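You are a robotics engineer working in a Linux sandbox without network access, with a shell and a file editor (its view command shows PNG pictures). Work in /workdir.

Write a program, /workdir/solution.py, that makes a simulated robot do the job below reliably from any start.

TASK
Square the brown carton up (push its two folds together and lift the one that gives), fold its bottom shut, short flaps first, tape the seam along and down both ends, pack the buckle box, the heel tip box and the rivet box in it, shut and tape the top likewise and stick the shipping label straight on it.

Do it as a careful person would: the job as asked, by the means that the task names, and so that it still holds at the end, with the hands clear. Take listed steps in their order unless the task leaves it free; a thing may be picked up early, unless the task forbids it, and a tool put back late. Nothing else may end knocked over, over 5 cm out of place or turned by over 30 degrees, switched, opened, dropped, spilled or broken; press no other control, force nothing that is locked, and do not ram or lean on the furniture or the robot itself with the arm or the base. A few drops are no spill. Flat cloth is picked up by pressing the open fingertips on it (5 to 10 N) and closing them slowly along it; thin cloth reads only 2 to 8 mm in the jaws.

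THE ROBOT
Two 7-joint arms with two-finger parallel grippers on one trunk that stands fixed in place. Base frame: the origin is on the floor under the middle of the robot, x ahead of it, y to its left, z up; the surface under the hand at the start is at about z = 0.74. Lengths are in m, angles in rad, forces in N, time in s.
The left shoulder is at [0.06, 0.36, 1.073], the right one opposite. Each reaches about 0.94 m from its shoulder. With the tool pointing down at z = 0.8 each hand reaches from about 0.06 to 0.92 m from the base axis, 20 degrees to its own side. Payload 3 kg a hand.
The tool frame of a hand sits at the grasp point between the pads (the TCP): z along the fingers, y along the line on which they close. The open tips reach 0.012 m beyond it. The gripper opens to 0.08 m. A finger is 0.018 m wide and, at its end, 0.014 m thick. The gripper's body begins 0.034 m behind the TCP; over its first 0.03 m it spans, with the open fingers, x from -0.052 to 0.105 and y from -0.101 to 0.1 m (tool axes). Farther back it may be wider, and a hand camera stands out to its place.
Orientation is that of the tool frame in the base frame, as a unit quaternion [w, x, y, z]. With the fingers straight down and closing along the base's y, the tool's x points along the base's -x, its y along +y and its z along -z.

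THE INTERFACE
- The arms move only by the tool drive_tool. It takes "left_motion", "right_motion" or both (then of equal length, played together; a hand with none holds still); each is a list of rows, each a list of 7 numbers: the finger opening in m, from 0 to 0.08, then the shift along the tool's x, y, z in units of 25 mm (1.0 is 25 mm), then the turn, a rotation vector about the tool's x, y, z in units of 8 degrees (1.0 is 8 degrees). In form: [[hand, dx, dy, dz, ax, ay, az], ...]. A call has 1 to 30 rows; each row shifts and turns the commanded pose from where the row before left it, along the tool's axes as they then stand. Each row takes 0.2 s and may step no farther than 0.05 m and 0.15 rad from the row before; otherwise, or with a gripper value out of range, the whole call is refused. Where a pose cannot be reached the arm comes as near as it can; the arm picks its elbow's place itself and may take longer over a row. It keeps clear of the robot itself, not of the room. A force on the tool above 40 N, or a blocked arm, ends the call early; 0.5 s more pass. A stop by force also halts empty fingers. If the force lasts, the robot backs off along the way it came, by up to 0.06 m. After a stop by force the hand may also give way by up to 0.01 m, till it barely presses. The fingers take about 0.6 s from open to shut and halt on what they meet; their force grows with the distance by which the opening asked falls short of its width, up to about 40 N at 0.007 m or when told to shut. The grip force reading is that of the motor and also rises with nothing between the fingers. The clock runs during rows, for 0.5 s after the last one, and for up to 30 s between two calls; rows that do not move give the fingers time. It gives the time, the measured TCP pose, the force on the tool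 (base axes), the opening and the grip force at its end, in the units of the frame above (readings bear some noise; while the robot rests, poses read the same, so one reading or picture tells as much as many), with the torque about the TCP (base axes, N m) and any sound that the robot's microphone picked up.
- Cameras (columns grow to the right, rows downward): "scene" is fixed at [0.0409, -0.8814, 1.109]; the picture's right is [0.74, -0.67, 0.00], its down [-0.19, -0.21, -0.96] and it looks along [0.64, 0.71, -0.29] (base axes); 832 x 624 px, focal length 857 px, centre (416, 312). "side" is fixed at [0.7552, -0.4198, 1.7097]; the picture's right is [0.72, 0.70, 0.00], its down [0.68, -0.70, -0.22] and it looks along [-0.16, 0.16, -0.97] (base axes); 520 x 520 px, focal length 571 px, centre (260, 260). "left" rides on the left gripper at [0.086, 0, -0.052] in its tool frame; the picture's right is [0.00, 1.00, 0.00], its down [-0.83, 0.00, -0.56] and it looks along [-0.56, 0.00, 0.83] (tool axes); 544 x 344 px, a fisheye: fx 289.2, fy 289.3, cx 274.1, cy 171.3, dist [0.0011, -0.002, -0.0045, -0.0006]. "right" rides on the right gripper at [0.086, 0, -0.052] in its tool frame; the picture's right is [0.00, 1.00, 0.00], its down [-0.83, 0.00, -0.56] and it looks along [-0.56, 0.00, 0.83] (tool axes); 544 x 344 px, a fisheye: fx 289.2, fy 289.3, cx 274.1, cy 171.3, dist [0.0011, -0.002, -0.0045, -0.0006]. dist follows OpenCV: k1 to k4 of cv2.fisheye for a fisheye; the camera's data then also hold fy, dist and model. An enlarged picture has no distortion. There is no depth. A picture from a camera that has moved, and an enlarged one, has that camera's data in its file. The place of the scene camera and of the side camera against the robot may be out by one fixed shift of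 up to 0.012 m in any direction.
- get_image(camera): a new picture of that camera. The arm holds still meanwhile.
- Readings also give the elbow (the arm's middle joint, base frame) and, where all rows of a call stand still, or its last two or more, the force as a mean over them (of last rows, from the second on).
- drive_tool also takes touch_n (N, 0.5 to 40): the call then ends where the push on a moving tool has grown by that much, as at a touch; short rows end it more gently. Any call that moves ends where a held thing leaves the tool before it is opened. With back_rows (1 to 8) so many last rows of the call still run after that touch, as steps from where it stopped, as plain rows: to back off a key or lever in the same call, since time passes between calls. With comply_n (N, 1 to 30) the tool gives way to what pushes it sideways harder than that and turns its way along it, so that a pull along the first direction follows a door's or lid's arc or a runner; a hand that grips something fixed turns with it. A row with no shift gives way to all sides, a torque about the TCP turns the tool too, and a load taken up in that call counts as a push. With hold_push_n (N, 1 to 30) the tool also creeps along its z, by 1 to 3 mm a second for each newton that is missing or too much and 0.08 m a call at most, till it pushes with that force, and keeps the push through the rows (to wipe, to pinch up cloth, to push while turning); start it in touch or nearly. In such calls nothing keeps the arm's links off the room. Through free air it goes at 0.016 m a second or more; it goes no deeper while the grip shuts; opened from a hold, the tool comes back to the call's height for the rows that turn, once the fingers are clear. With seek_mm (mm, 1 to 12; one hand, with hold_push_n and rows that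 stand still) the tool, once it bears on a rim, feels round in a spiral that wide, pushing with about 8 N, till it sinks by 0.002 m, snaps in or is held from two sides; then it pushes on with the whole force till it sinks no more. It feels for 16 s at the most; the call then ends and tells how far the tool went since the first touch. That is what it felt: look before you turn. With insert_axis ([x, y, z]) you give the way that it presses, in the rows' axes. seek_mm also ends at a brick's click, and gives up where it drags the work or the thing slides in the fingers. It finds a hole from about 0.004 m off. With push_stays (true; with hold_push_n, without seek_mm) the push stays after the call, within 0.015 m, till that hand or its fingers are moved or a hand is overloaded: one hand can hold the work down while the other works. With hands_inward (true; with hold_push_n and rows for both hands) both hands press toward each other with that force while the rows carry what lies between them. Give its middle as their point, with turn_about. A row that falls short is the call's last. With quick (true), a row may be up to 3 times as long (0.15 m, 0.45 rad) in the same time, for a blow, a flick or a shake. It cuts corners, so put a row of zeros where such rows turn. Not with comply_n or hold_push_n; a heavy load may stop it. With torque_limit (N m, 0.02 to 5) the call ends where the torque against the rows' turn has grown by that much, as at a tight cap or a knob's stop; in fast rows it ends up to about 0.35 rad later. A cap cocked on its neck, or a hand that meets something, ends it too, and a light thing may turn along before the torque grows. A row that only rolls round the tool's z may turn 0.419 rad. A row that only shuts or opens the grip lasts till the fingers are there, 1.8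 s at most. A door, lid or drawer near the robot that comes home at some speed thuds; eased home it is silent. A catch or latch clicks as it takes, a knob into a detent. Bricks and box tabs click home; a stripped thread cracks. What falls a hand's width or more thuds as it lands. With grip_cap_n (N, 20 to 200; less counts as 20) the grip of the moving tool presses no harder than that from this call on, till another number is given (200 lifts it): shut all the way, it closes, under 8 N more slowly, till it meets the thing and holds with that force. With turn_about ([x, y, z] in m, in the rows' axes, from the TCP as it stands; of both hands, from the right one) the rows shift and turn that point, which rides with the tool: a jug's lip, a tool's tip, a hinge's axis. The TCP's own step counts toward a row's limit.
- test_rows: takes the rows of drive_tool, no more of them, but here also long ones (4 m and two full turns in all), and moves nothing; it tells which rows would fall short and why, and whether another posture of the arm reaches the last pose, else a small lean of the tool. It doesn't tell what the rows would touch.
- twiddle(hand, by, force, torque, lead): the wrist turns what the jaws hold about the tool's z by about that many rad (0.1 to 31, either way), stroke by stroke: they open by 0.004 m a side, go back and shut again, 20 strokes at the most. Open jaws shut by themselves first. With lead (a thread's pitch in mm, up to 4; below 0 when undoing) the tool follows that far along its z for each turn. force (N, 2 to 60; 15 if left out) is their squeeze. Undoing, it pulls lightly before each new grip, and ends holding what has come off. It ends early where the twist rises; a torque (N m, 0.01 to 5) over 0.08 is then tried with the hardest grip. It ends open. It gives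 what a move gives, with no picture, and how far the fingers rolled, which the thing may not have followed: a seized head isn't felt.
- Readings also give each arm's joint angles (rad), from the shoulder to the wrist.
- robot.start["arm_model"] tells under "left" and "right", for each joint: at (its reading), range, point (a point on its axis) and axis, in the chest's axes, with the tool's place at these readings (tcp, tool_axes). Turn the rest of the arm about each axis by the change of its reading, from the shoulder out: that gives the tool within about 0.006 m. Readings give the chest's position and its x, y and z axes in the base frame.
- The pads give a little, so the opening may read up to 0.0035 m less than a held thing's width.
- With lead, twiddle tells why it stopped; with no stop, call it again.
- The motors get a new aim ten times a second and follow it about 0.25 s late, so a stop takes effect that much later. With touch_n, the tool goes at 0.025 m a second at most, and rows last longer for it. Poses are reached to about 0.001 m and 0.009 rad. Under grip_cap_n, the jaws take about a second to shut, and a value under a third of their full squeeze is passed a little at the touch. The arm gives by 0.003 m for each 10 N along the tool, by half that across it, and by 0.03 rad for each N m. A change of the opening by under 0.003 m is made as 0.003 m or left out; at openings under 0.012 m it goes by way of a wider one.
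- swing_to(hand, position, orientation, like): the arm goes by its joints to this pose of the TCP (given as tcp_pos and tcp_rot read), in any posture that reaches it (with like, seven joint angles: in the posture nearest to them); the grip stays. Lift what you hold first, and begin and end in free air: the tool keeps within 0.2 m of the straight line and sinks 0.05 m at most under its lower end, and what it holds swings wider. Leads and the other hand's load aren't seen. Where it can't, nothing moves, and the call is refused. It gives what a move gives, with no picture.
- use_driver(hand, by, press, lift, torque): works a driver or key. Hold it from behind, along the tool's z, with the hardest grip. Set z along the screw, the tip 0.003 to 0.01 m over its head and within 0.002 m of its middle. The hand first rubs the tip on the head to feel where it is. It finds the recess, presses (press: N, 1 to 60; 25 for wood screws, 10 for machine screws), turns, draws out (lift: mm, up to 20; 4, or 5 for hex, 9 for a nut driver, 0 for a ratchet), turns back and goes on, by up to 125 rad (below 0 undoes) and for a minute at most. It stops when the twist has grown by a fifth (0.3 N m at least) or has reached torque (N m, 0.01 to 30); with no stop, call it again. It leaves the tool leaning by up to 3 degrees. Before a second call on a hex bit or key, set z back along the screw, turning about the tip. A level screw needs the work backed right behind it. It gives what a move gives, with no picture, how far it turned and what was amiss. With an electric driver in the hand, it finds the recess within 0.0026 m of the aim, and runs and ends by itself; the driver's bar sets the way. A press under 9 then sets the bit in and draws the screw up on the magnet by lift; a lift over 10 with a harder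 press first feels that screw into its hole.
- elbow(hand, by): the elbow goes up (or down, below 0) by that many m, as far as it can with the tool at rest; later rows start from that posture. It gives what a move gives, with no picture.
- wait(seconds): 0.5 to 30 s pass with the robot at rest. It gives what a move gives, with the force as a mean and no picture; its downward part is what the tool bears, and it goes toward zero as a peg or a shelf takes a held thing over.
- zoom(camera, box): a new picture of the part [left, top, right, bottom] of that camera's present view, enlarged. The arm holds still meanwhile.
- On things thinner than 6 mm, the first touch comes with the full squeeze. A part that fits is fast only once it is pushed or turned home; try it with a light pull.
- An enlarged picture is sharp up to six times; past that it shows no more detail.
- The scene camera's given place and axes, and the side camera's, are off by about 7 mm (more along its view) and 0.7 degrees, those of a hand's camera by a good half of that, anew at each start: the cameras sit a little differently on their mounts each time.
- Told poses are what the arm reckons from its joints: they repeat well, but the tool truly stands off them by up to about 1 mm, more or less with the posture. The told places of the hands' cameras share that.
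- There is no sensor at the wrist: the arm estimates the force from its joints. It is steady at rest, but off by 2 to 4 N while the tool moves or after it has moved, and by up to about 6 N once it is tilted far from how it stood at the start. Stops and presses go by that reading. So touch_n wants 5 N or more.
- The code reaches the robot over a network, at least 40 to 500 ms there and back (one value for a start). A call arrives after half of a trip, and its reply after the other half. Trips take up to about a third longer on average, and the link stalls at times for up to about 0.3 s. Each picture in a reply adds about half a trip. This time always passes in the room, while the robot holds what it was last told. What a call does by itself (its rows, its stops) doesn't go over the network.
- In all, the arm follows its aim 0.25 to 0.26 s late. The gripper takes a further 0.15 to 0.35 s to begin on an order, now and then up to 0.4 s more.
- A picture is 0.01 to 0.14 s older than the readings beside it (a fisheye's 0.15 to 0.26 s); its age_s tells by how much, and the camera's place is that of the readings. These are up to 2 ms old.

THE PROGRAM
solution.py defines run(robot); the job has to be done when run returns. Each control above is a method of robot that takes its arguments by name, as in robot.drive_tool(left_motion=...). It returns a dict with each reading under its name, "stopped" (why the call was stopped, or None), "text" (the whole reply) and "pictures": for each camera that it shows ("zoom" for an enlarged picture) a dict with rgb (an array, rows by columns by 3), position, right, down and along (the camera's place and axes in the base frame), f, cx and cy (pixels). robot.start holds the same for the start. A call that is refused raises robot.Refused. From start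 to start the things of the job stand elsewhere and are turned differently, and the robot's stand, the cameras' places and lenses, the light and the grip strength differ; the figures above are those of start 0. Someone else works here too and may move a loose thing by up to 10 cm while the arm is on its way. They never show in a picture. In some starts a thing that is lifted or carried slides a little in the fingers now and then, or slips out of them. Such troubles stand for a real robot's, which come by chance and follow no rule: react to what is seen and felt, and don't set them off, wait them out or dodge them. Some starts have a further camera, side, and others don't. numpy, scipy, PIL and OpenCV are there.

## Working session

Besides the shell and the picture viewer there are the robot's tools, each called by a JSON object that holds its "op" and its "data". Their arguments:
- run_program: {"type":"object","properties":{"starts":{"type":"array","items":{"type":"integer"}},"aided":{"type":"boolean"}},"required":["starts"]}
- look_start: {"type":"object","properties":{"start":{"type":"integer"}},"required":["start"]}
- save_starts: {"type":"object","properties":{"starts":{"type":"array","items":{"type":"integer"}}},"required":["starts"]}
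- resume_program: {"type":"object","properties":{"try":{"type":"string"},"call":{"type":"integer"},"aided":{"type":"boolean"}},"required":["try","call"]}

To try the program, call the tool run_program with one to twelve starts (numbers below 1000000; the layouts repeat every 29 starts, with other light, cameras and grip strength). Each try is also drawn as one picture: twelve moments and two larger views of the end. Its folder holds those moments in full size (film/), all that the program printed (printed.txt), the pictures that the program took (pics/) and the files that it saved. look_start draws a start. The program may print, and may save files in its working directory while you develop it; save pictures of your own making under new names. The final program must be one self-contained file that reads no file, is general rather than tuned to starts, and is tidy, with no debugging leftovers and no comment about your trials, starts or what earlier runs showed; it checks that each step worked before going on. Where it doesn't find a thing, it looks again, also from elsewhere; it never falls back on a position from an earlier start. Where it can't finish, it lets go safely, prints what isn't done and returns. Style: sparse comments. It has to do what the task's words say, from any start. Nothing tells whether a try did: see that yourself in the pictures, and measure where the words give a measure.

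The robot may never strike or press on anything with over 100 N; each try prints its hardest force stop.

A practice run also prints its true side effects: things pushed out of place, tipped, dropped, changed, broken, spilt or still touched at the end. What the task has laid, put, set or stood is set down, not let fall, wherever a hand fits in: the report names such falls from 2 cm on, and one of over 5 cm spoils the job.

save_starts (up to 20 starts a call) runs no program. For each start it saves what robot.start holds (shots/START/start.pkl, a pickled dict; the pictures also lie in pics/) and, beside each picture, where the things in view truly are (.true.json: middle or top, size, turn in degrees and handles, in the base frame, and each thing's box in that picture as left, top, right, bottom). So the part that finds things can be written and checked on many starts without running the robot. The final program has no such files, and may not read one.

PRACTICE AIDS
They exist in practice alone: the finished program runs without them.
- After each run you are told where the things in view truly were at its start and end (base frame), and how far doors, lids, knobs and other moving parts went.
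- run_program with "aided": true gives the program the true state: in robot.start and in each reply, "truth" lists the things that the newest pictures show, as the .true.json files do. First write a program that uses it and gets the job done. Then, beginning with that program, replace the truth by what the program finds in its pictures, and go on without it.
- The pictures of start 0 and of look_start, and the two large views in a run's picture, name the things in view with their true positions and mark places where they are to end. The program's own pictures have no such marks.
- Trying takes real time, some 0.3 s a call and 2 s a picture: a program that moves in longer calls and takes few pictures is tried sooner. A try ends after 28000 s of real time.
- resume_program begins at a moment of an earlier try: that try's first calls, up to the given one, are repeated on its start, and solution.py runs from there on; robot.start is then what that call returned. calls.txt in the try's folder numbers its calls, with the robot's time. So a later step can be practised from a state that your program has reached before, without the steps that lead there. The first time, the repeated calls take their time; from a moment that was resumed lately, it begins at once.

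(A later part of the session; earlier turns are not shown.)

```bash
cd /workdir; ls; wc -l src/*.py dev/*.py; cat build.sh; cat src/a_core.py
```

```text
build.sh
dev
pics
runs
shots
solution.py
src
start0
tools
v
  228 src/a_core.py
  233 src/b_sight.py
  118 src/c_things.py
   58 src/d_poses.py
  342 src/e_job.py
  136 dev/base.py
   25 dev/cam.py
   19 dev/e1.py
   20 dev/e2.py
   24 dev/kin.py
   71 dev/log.py
 1274 total
#!/bin/bash
# build.sh [last stage] [run stage] : development build; build.sh final
cd /workdir
if [ "$1" = final ]; then cat src/*.py > solution.py; python3 -m py_compile solution.py; exit; fi
python3 - "$@" <<'PY'
import sys,glob,base64,pickle
a=sys.argv[1:]; s=''.join(open(f).read() for f in sorted(glob.glob('src/*.py')))+open('dev/log.py').read()
s+=f"LAST = {int(a[0]) if a else 99}\n"
if len(a)>1:
    b=open(f'runs/{a[1]}/state_{int(a[2]):02d}.pkl','rb').read(); s+=f"RESUME = {base64.b64encode(b)!r}\n"; print('resume',a[1],'call',pickle.loads(b)[1])
else: s+="RESUME = None\n"
open('solution.py','w').write(s); compile(s,'solution.py','exec')
PY
"""Sets up a flat carton, tapes its bottom, packs three boxes, tapes its top and labels it."""
from collections import namedtuple

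import cv2
import numpy as np
from scipy.optimize import least_squares
from scipy.spatial.transform import Rotation

X, Y, Z = np.eye(3)
DOWN = np.diag([-1.0, 1.0, -1.0])
TABLE = 0.74
SHOULDER = {'left': np.array([0.06, 0.36, 1.073]), 'right': np.array([0.06, -0.36, 1.073])}
SIDE = {'left': 1, 'right': -1}
LENS = np.array([0.086, 0.0, -0.052])
LENS_TILT = 34.0
TIP = 0.012
REACH = 0.7


class Trouble(Exception):
    """A step did not come out as it should."""


# ---------------------------------------------------------------- geometry

def vec(*a):
    return np.array(a, float)


def unit(v):
    return np.asarray(v, float) / np.linalg.norm(v)


def sin(deg):
    return np.sin(np.radians(deg))


def cos(deg):
    return np.cos(np.radians(deg))


def wrap(deg, period=360):
    return (deg + period / 2) % period - period / 2


def bearing(v):
    return np.degrees(np.arctan2(v[1], v[0]))


def heading(deg):
    return vec(cos(deg), sin(deg), 0)


def at(p, z):
    return vec(p[0], p[1], z)


def span(a, b):
    return np.linalg.norm(np.subtract(a[:2], b[:2]))


def rot(axis, deg):
    return Rotation.from_rotvec(unit(axis) * np.radians(deg)).as_matrix()


def rotvec(R):
    return Rotation.from_matrix(R).as_rotvec()


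def turned(v):
    return Rotation.from_rotvec(v).as_matrix()


def tool(fingers, camera):
    """Tool axes with the fingers along one direction and the camera toward another."""
    z = unit(fingers)
    x = unit(camera - z * (camera @ z))
    return np.column_stack([x, np.cross(z, x), z])


def steps(a, b, size):
    return np.linspace(a, b, int(np.ceil(abs(b - a) / size)) + 1)[1:]


def lean_and_roll(hand, p, R):
    """Splits tool axes into a lean from the vertical and a roll within the wrist's range."""
    axis = np.cross(-Z, R[:, 2])
    size = np.linalg.norm(axis)
    lean = axis * np.arctan2(size, -R[2, 2]) / size if size > 1e-9 else np.zeros(3)
    roll = bearing((turned(-lean) @ R @ DOWN)[:, 0])
    middle = bearing(p - SHOULDER[hand]) - 45 * SIDE[hand]
    return lean, middle + wrap(roll - middle)


# ---------------------------------------------------------------- arms

Pose = namedtuple('Pose', 'p R w step about', defaults=(None, None, None, 0.048, np.zeros(3)))
Pose.__doc__ = 'A way point: place, axes, opening, length of a row, and the point of the tool that moves straight.'


def stretch(hand, pose):
    """How far the arm is stretched in a pose, as the wrist's distance from the shoulder."""
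    z = pose.R[:, 2]
    arm = pose.p - 0.207 * z - SHOULDER[hand]
    return np.hypot(arm @ z, np.linalg.norm(np.cross(arm, z)) - 0.088)


class Arms:
    """Plays way points on the two arms and keeps their latest readings."""

    def __init__(self, robot):
        self.robot = robot
        self.reply = robot.start
        self.aim = {h: Pose(*self.pose(h), min(self.width(h), 0.08)) for h in SIDE}

    def pose(self, hand):
        w, x, y, z = self.reply[hand + '_tcp_rot']
        return np.array(self.reply[hand + '_tcp_pos']), Rotation.from_quat([x, y, z, w]).as_matrix()

    def width(self, hand):
        return self.reply[hand + '_width']

    def force(self, hand):
        return np.array(self.reply[hand + '_contact_force'])

    def wait(self, seconds):
        self.reply = self.robot.wait(seconds=seconds)

    @staticmethod
    def leg(hand, a, b):
        """The way from pose a to pose b as a function of its fraction, and the rows that it takes."""
        lean_a, roll_a = lean_and_roll(hand, a.p, a.R)
        lean_b, roll_b = lean_and_roll(hand, b.p, b.R)
        if abs(wrap(roll_b - roll_a)) < 30:
            roll_b = roll_a + wrap(roll_b - roll_a)

        def way(f):
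            R = turned(lean_a + (lean_b - lean_a) * f) @ rot(Z, roll_a + (roll_b - roll_a) * f) @ DOWN
            return Pose((a.p + a.R @ b.about) * (1 - f) + (b.p + b.R @ b.about) * f - R @ b.about, R, b.w)

        pairs = [(way(f), way(f + 0.01)) for f in (0, 0.25, 0.5, 0.75, 0.99)]
        rows = max(max(np.linalg.norm(q.p - p.p) / b.step, np.linalg.norm(rotvec(p.R.T @ q.R)) / 0.14) for p, q in pairs)
        return way, max(1, int(np.ceil(rows * 100 - 1e-6)))

    def move(self, left=(), right=(), **options):
        """Takes each hand through its way points, leg by leg together. Returns why it stopped, if it did."""
        plans = {h: [way] if isinstance(way, Pose) else list(way) for h, way in zip(SIDE, (left, right)) if len(way)}
        rows = {h: [self.aim[h]] for h in plans}
        for k in range(max(map(len, plans.values()))):
            legs = {}
            for h, plan in plans.items():
                last = rows[h][-1]
                goal = plan[k] if k < len(plan) else Pose()
                legs[h] = self.leg(h, last, Pose(*(a if b is None else b for a, b in zip(last, goal))))
            count = max(n for _, n in legs.values())
            for h, (way, _) in legs.items():
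                rows[h] += [way((i + 1) / count) for i in range(count)]
        for first in range(0, len(rows[h]) - 1, 30):
            stopped = self.play({h: poses[first:first + 31] for h, poses in rows.items()}, options)
            if stopped:
                return stopped
        return None

    def play(self, rows, options):
        motion = {}
        for h, poses in rows.items():
            motion[h + '_motion'] = [
                [float(b.w), *(a.R.T @ (b.p - a.p) / 0.025).tolist(), *(rotvec(a.R.T @ b.R) / np.radians(8)).tolist()]
                for a, b in zip(poses, poses[1:])]
        self.reply = self.robot.drive_tool(**motion, **options)
        stopped = self.reply['stopped']
        short = []
        for h, poses in rows.items():
            p, R = self.pose(h)
            self.aim[h] = poses[-1]
            missed = np.linalg.norm(p - poses[-1].p) > 0.022 or np.linalg.norm(rotvec(R.T @ poses[-1].R)) > 0.12
            if stopped or missed:
                self.aim[h] = Pose(p, R, poses[-1].w)
            if missed and not stopped:
                short.append(h)
        if short:
            raise Trouble(f'the {short[0]} arm fell short')
        if stopped and 'touch_n' not in options:
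            raise Trouble(stopped)
        return stopped

    def one(self, hand, *way, **options):
        return self.move(**{hand: way}, **options)

    def both(self, way_of, **options):
        return self.move(**{hand: way_of(hand) for hand in SIDE}, **options)

    def shifted(self, hand, by, **more):
        return Pose(self.aim[hand].p + by, **more)

    def lag(self, hand):
        return self.aim[hand].p - self.pose(hand)[0]

    def pinch(self, hand, force):
        """Shuts the fingers and returns how wide the thing between them is."""
        self.one(hand, Pose(w=0.0), grip_cap_n=force)
        self.one(hand, Pose())
        return self.width(hand)


def view_pose(lens, azimuth, pitch):
    """Tool pose that puts the hand's camera at a place, looking along an azimuth and pitched below level."""
    R = rot(Z, azimuth) @ rot(Y, pitch - 90 + LENS_TILT) @ DOWN
    return Pose(lens - R @ LENS, R)


def view_of(hand, target, distance, azimuth, pitch):
    """A pose for looking at a target, flatter and from farther off where the arm would not reach."""
    while True:
        pose = view_pose(target - distance * (heading(azimuth) * cos(pitch) - Z * sin(pitch)), azimuth, pitch)
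        if stretch(hand, pose) < REACH or pitch < 38:
            return pose
        distance *= sin(pitch) / sin(pitch - 2)
        pitch -= 2


def kept_aside(hand, pose, y):
    """The pose shifted, if need be, so that the hand and wrist stay on their own side of a line."""
    tips = np.array([[x, side, z] for x, side, z in ((0, 0.105, -0.035), (0, 0.105, -0.11), (0.06, 0.06, -0.22))])
    points = pose.p + np.vstack([tips * (a, b, 1) for a in (-1, 1) for b in (-1, 1)]) @ pose.R.T
    return pose._replace(p=pose.p + Y * SIDE[hand] * max(0, 0.035 - np.min((points[:, 1] - y) * SIDE[hand])))
```

```bash
cd /workdir; cat src/b_sight.py src/c_things.py src/d_poses.py
```

```text
# ---------------------------------------------------------------- sight

FRAME = (800, 520)
CORNERS = np.array([[x, y, z] for x in (-1, 1) for y in (-1, 1) for z in (-1, 1)], float)
WIDE = (20, 12, 7, 4, 3)
Fit = namedtuple('Fit', 'values match')


def block(middle, half, axes=np.eye(3)):
    return middle + (CORNERS * half) @ np.transpose(axes)


def placed(solids, p, R):
    return [p + solid @ R.T for solid in solids]


def ramp(value, low, high):
    return np.clip((value - low) / (high - low), 0, 1)


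def sample(image, uv):
    uv = (np.asarray(uv) - 0.5).astype(np.float32)
    rows = uv.reshape(-1, uv.shape[-2], 2)
    found = cv2.remap(image, rows, None, cv2.INTER_LINEAR, borderMode=cv2.BORDER_REPLICATE)
    return found.reshape(uv.shape[:-1] + image.shape[2:])


def finger_solids(width):
    solids = []
    for side in (-1, 1):
        pad = block(vec(0, side * (width / 2 + 0.007), 0), (0.01, 0.0085, 0.0125))
        crank = block(vec(0, side * (width / 2 + 0.014), -0.027), (0.011, 0.014, 0.012))
        solids.append(np.vstack([pad, crank]))
    return solids


class Eye:
    """What is learnt about a hand camera: how it sits on its mount, and its colour cast."""

    def __init__(self):
        self.mount = np.zeros(6)
        self.cast = None


class View:
    """A hand camera's picture, freed of distortion, with colours taken relative to the table's."""

    def __init__(self, picture, eye, width):
        self.eye = eye
        self.slack = np.zeros(3)
        self.f = picture['f']
        self.middle = np.array(FRAME) / 2
        self.told = np.array(picture['position']), np.column_stack([picture[k] for k in ('right', 'down', 'along')])
        lens = np.array([[self.f, 0, picture['cx'] - 0.5], [0, picture['fy'], picture['cy'] - 0.5], [0, 0, 1]])
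        plain = np.array([[self.f, 0, self.middle[0] - 0.5], [0, self.f, self.middle[1] - 0.5], [0, 0, 1]])
        maps = cv2.fisheye.initUndistortRectifyMap(lens, np.array(picture['dist'], float), np.eye(3), plain, FRAME,
                                                   cv2.CV_32FC1)
        rgb = np.asarray(picture['rgb'], np.float32)[..., :3]
        self.rgb = cv2.remap(cv2.GaussianBlur(rgb, (0, 0), 0.6), *maps, cv2.INTER_LINEAR)
        self.seen = cv2.remap(np.ones(rgb.shape[:2], np.float32), *maps, cv2.INTER_LINEAR) > 0.999
        axes = self.told[1] @ np.column_stack([Y, -X * cos(LENS_TILT) - Z * sin(LENS_TILT),
                                               Z * cos(LENS_TILT) - X * sin(LENS_TILT)]).T
        fingers = placed(finger_solids(width), self.told[0] - axes @ LENS, axes)
        self.seen &= cv2.dilate(self.cover(fingers), np.ones((13, 13))) == 0
        tone = np.log(cv2.GaussianBlur(self.rgb, (0, 0), 0.7) + 6)
        if eye.cast is None:
            eye.cast = self.table_tone(tone)
        tone -= eye.cast
        self.light = tone.mean(2)
        self.warm = tone[..., 0] - tone[..., 1]
        self.sunny = tone[..., 1] - tone[..., 2]

    def table_tone(self, tone):
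        """The commonest colour among the bright pixels."""
        tone = tone[self.seen]
        tone = tone[tone.mean(1) > np.percentile(tone.mean(1), 50)][::7]
        mode = np.median(tone, axis=0)
        for _ in range(5):
            off = tone - mode
            apart = np.abs(np.diff(off)).sum(1) + 0.3 * np.abs(off.mean(1))
            mode = np.median(tone[apart < np.percentile(apart, 40)], axis=0)
        return mode

    def place(self):
        p, R = self.told
        return p + R @ self.eye.mount[:3] + self.slack, R @ turned(self.eye.mount[3:])

    def pixels(self, points):
        p, R = self.place()
        d = (points - p) @ R
        return self.middle + self.f * d[..., :2] / np.maximum(d[..., 2:], 0.01)

    def rays(self, uv):
        d = np.concatenate([(uv - self.middle) / self.f, np.ones_like(uv[..., :1])], -1)
        return d / np.linalg.norm(d, axis=-1, keepdims=True)

    def on_plane(self, uv, z):
        p, R = self.place()
        d = self.rays(uv) @ R.T
        return p + d * (z - p[2]) / np.minimum(d[..., 2:], -1e-3)

    def shows(self, uv):
        within = np.all((uv > 1) & (uv < np.array(FRAME) - 1), axis=-1)
        return within & (sample(self.seen.astype(np.float32), uv) > 0.99)

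    def share(self, colour, points):
        """How much of the visible points has a colour; None if too few of them show."""
        uv = self.pixels(np.reshape(points, (-1, 3)))
        shown = self.shows(uv)
        return sample(colour(self), uv)[shown].mean() if shown.mean() > 0.3 else None

    def cover(self, solids):
        mask = np.zeros(FRAME[::-1], np.uint8)
        for solid in solids:
            hull = cv2.convexHull(np.round((self.pixels(solid) - 0.5) * 8).astype(np.int32))
            cv2.fillConvexPoly(mask, hull, 1, shift=3)
        return mask

    def outline(self, solids, gap=6):
        """Points along the silhouette: the corners that each lies between, its pixel and the outward normal."""
        ends, spots, normals, first = [], [], [], 0
        for solid in solids:
            uv = self.pixels(solid)
            hull = cv2.convexHull(uv.astype(np.float32), returnPoints=False)[:, 0]
            for i, j in zip(hull, np.roll(hull, -1)):
                d = uv[j] - uv[i]
                count = min(int(np.linalg.norm(d) / gap + 0.5), 150)
                if count:
                    ends.append(np.tile([first + i, first + j], (count, 1)))
                    spots.append(uv[i] + np.outer((np.arange(count) + 0.5) / count, d))
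                    normals.append(np.tile(unit([d[1], -d[0]]), (count, 1)))
            first += len(solid)
        ends, spots, normals = map(np.vstack, (ends, spots, normals))
        mask = self.cover(solids).astype(np.float32)
        free = (sample(mask, spots + 2 * normals) < 0.3) & (sample(mask, spots + 5 * normals) < 0.3)
        return ends[free], spots[free], normals[free]

    def edges(self, solids, colour, reach):
        """Seeks the coloured thing's edge across its silhouette. Gives corners, rays and the count of places tried."""
        ends, spots, normals = self.outline(solids)
        shown = self.shows(spots - 3 * normals) & self.shows(spots + 3 * normals) if len(spots) else []
        if not np.any(shown):
            return np.zeros((0, 2), int), np.zeros((0, 3)), 0
        ends, spots, normals = ends[shown], spots[shown], normals[shown]
        offsets = np.arange(-reach - 3, reach + 3.1, 0.5)
        across = spots[:, None] + normals[:, None] * offsets[:, None]
        rgb, tint = sample(self.rgb, across), sample(colour(self), across)
        step = np.linalg.norm(rgb[:, 8:-4] - rgb[:, 4:-8], axis=2)
        gate = ramp(tint[:, :-12] - tint[:, 12:], 0.2, 0.6) * (self.shows(across[:, :-12]) & self.shows(across[:, 12:]))
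        best = np.argmax(step * gate * (1 - 0.3 * np.abs(offsets[6:-6]) / reach), axis=1)
        rows = np.arange(len(best))
        near = np.clip(best[:, None] + np.arange(-3, 4), 0, step.shape[1] - 1)
        weight = np.maximum(step[rows[:, None], near] - 0.6 * step[rows, best][:, None], 1e-6)
        found = (weight * offsets[6:-6][near]).sum(1) / weight.sum(1)
        good = gate[rows, best] > 0.2
        return ends[good], self.rays(spots + normals * found[:, None])[good], len(spots)

    def misses(self, solids, ends, rays):
        """By how many pixels the rays pass the edges that they belong to."""
        p, R = self.place()
        corners = np.vstack(solids) - p
        normal = np.cross(corners[ends[:, 0]], corners[ends[:, 1]])
        return self.f * np.sum(normal * (rays @ R.T), axis=1) / np.linalg.norm(normal, axis=1)


def search(views, shape, colour, guess, reach, yaws, grid=0.01):
    """Best place and yaw for a shape near a guess: its colour just within the silhouette, and not beyond."""
    line = np.arange(-reach, reach + 1e-9, grid)
    shifts = np.array([[x, y, 0] for x in line for y in line])
    tints = [np.pad(np.where(v.seen, cv2.blur(colour(v), (3, 3)), 0.4)[1:-1, 1:-1], 1, constant_values=0.4) for v in views]
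    best = (-np.inf, None)
    for yaw in yaws:
        solids = shape(vec(*guess[:2], yaw, *guess[3:]))
        corners = np.vstack(solids)
        score = np.zeros(len(shifts))
        for view, tint in zip(views, tints):
            ends, spots, normals = view.outline(solids, 10)
            if not len(spots):
                continue
            p, R = view.place()
            depth = np.linalg.norm(corners[ends].mean(1) - p, axis=1, keepdims=True)
            margin = normals * 0.7 * grid * view.f / depth
            for sign in (-1, 1):
                points = p + view.rays(spots + sign * margin) @ R.T * depth
                score -= sign * sample(tint.astype(np.float32), view.pixels(points + shifts[:, None])).mean(1)
        k = np.argmax(score - 0.3 * np.linalg.norm(shifts, axis=1))
        if score[k] > best[0]:
            best = score[k], vec(*(guess[:2] + shifts[k, :2]), yaw, *guess[3:])
    return best[1]


def fit(views, shape, colour, guess, spread, reaches=(12, 7, 4, 3)):
    """Fits a shape's values to the edges in the views. The match is the share of its silhouette that is borne out."""
    guess, spread = np.array(guess, float), np.array(spread, float)
    state = np.zeros(len(guess))

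    def misses(state):
        solids = shape(guess + state * spread)
        return np.concatenate([view.misses(solids, ends, rays) for view, (ends, rays, _) in zip(views, found)])

    def costs(state):
        off = misses(state) * 4 / reach
        return np.concatenate([np.sign(off) * np.sqrt(np.log1p(off ** 2)), state])

    for reach in reaches:
        solids = shape(guess + state * spread)
        found = [view.edges(solids, colour, reach) for view in views]
        state = least_squares(costs, state, max_nfev=12).x
    match = np.sum(np.abs(misses(state)) < 2) / max(sum(tried for _, _, tried in found), 20)
    return Fit(guess + state * spread, match)


def locate(views, shape, colour, guess, reach, yaws, grid=0.01):
    return fit(views, shape, colour, search(views, shape, colour, guess, reach, yaws, grid), (0.05, 0.05, 20))


def calibrate(views, shape, colour, guess):
    """Finds the cameras' mounts from several views of one thing, allowing each view the arm's own small error."""
    eyes = list({id(view.eye): view.eye for view in views}.values())

    def seen_so(values):
        mounts, slacks = np.split(values[3:], [6 * len(eyes)])
        for eye, mount in zip(eyes, mounts.reshape(-1, 6)):
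            eye.mount = mount
        for view, slack in zip(views, slacks.reshape(-1, 3)):
            view.slack = slack
        return shape(values[:3])

    spread = [0.05, 0.05, 10] + ([0.003] * 3 + [0.005] * 3) * len(eyes) + [0.0005] * 3 * len(views)
    found = fit(views, seen_so, colour, np.concatenate([guess, np.zeros(len(spread) - 3)]), spread, WIDE)
    return Fit(found.values[:3], found.match)


# ---------------------------------------------------------------- the things

BOARD, INSET = 0.0035, 0.0025
LONG, SHORT, FLAP = 0.105, 0.075, 0.0765
HINGE = {'long': 0.048, 'short': 0.044}
FLAT = np.array([LONG + SHORT, HINGE['long'] + FLAP])
ON_FLAPS, ON_BOTTOM, ON_END = TABLE + 0.1243, TABLE + 0.0503, TABLE + LONG + BOARD
BOXES = {'buckle box': (0.1, 0.052, 0.036), 'heel tip box': (0.11, 0.048, 0.038), 'rivet box': (0.07, 0.045, 0.032)}
TRAY = (0.24, 0.15, 0.008)
LABEL = (0.09, 0.06)
FEEDER = (0.118, 0.12, 0.075)
GUN_LEVEL = TABLE + 0.029
HANDLE, HANDLE_HALF = vec(-0.0908, -0.0176, 0), (0.0627, 0.0105, 0.015)
HUB, ROLLER, GRIP = vec(0.033, 0.009, 0.024), vec(0.1405, -0.0505, 0), vec(-0.047, -0.0176, 0)


def brown(v):
    return np.minimum(ramp(v.warm, 0.04, 0.17), ramp(v.sunny, 0.06, 0.22))


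def tan(v):
    return brown(v) * ramp(v.light, -0.75, -0.55)


def red(v):
    return ramp(v.warm, 0.3, 0.55) * ramp(v.sunny, 0.4, 0.25)


def slate(v):
    return ramp(v.light, -0.45, -0.7) * ramp(np.abs(v.warm) + np.abs(v.sunny), 0.45, 0.3) * ramp(v.warm, 0.16, 0.1)


def paper(v):
    return ramp(v.light, -0.7, -0.35)


def paint(name, v):
    if name == 'buckle box':
        return ramp(v.sunny, -0.08, -0.25) * ramp(v.warm, 0.0, -0.1)
    if name == 'heel tip box':
        return ramp(v.warm, -0.1, -0.3) * ramp(v.sunny, 0.0, 0.12)
    return ramp(v.sunny - v.warm, 0.15, 0.4) * ramp(v.warm, -0.02, 0.06)


def tray_colour(v):
    dark_brown = np.minimum(ramp(v.warm, 0.05, 0.17), ramp(v.light, -0.42, -0.6))
    return np.max([dark_brown] + [0.7 * paint(name, v) for name in BOXES], axis=0)


def box_colour(name, glare):
    return lambda v: np.maximum(paint(name, v), glare * ramp(v.light, 0.05, 0.2))


def carton(opening=90.0, lower=(0, 0, 0, 0), upper=(0, 0, 0, 0)):
    """Walls and flaps about the carton's middle, with its long side along x and its flaps' angles in turn."""
    side = SHORT * heading(opening)
    corners = [-LONG * X - side, LONG * X - side, LONG * X + side, -LONG * X + side]
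    solids = []
    for k, kind in enumerate(('long', 'short') * 2):
        a, b = corners[k], corners[(k + 1) % 4]
        along, half = unit(b - a), np.linalg.norm(b - a) / 2
        out = np.cross(along, Z)
        middle = (a + b + out * BOARD) / 2
        solids.append(block(middle, (half, BOARD / 2, HINGE[kind]), np.column_stack([along, out, Z])))
        for up, angle in ((-Z, lower[k]), (Z, upper[k])):
            flap = up * cos(angle) - out * sin(angle)
            solids.append(block(middle + up * HINGE[kind] + flap * FLAP / 2, (half - INSET, FLAP / 2, BOARD / 2),
                                np.column_stack([along, flap, np.cross(along, flap)])))
    return solids


def tube(values):
    """The carton lying on a long wall: x, y and yaw of its middle, and how far it is opened."""
    x, y, yaw, opening = values
    return placed(carton(opening), vec(x, y, TABLE + BOARD + SHORT * sin(opening)), rot(Z, yaw) @ rot(X, 90))


def flat(values):
    return tube([*values, 2.0])


def standing(level, lower=0):
    """The carton with its middle at a level: x, y, yaw, shear, and the angles of its upper flaps."""
    def shape(values):
        return placed(carton(values[3], [lower] * 4, values[4:]), at(values, level), rot(Z, values[2]))
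    return shape


def slab(size, base):
    def shape(values):
        return [block(vec(*values[:2], base + size[2] / 2), np.array(size) / 2, rot(Z, values[2]))]
    return shape


def gun(values):
    """The tape gun's red handle and hub as it lies on the table."""
    hub = np.array([HUB + 0.0365 * heading(a) for a in range(0, 360, 20)])
    return placed([block(HANDLE, HANDLE_HALF), hub], vec(*values[:2], GUN_LEVEL), rot(Z, values[2]))


def rim(place, half, offset=(0, 0)):
    """Points round a rectangle on the table."""
    line = np.linspace(-1, 1, 15)
    square = [(a, b) for a in line for b in (-1, 1)] + [(b, a) for a in line for b in (-1, 1)]
    return place[:2] + (np.array(square) * half[:2] + offset) @ rot(Z, place[2])[:2, :2].T


def gun_rim(place):
    return np.vstack([rim(place, (0.05, 0.05), HUB[:2]), rim(place, HANDLE_HALF, HANDLE[:2]),
                      rim(place, (0.03, 0.015), (0.123, -0.045))])


def room(points, place, half):
    """The least distance of points from a rectangle; below zero if some lie in it."""
    out = np.abs((points - place[:2]) @ rot(Z, place[2])[:2, :2]) - half
    return np.where(out.min(1) > 0, np.linalg.norm(out, axis=1), out.max(1)).min()


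# ---------------------------------------------------------------- hand poses at the carton

class Carton:
    """Where the standing carton is: its middle, the directions along and across it, and its flaps' angles."""

    def __init__(self, values, level):
        self.middle = at(values, level)
        self.yaw = values[2]
        self.along, self.across = heading(self.yaw), heading(self.yaw + 90)
        self.long_flaps, self.short_flaps = values[4::2], values[5::2]

    def point(self, along=0.0, across=0.0, up=0.0):
        return self.middle + self.along * along + self.across * across + Z * up

    def hinge(self, kind, out):
        return self.middle + out * ((SHORT if kind == 'long' else LONG) + BOARD / 2) + Z * HINGE[kind]


def edge_on(point, out, lean, w, camera=1, step=0.048):
    """Both fingertips' edges at a point of a face that looks outward; the camera outward, or inward."""
    R = tool(-Z * cos(lean) - out * sin(lean), out * camera)
    return Pose(point - R @ vec(-0.009 * camera, 0, TIP), R, w, step)


def flap_axes(out, angle):
    return Z * cos(angle) - out * sin(angle), out * cos(angle) + Z * sin(angle)


def on_short_flap(box, out, angle, gap=0.0):
    """Shut fingers bearing on the outer face of a short flap that is folded in by an angle."""
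    flap, face = flap_axes(out, angle)
    lean = np.interp(angle, [100, 150], [45, 30])
    fingers = -Z * cos(lean) - out * sin(lean)
    R = tool(fingers, box.across)
    side = R[:, 1] * np.sign(R[:, 1] @ out)
    bulge = max(-(fingers * TIP + side * 0.014) @ face, -(fingers * TIP - side * 0.014) @ face,
                -(side * 0.026 - fingers * 0.022) @ face)
    radius = np.interp(angle, [60, 100], [0.055, 0.04])
    return Pose(box.hinge('short', out) + flap * radius + face * (0.002 + bulge + gap) + box.across * 0.025, R, 0.0)


def on_long_flap(box, out, angle, gap=0.0):
    flap, face = flap_axes(out, angle)
    pose = edge_on(box.hinge('long', out) + flap * 0.062 + face * (0.002 + gap), out, 45, 0.04)
    return pose._replace(p=pose.p + face * 0.018 * max(0, -pose.R[:, 0] @ face))


def on_both_long_flaps(box, angle, press=0.0):
    """A fingertip on each long flap, near the robot's end of the seam."""
    opening = np.clip(2 * (SHORT + BOARD / 2 - 0.06 * sin(angle)), 0, 0.08)
    return Pose(box.point(-0.06, 0, HINGE['long'] + 0.06 * cos(angle) + 0.002 + TIP - press), tool(-Z, -box.along), opening)


def carried(hold, point, to, turn, step=0.03):
    """The pose that takes a point held from a pose to another place, turned."""
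    return Pose(to + turn @ (hold.p - point), turn @ hold.R, None, step, hold.R.T @ (point - hold.p))
```

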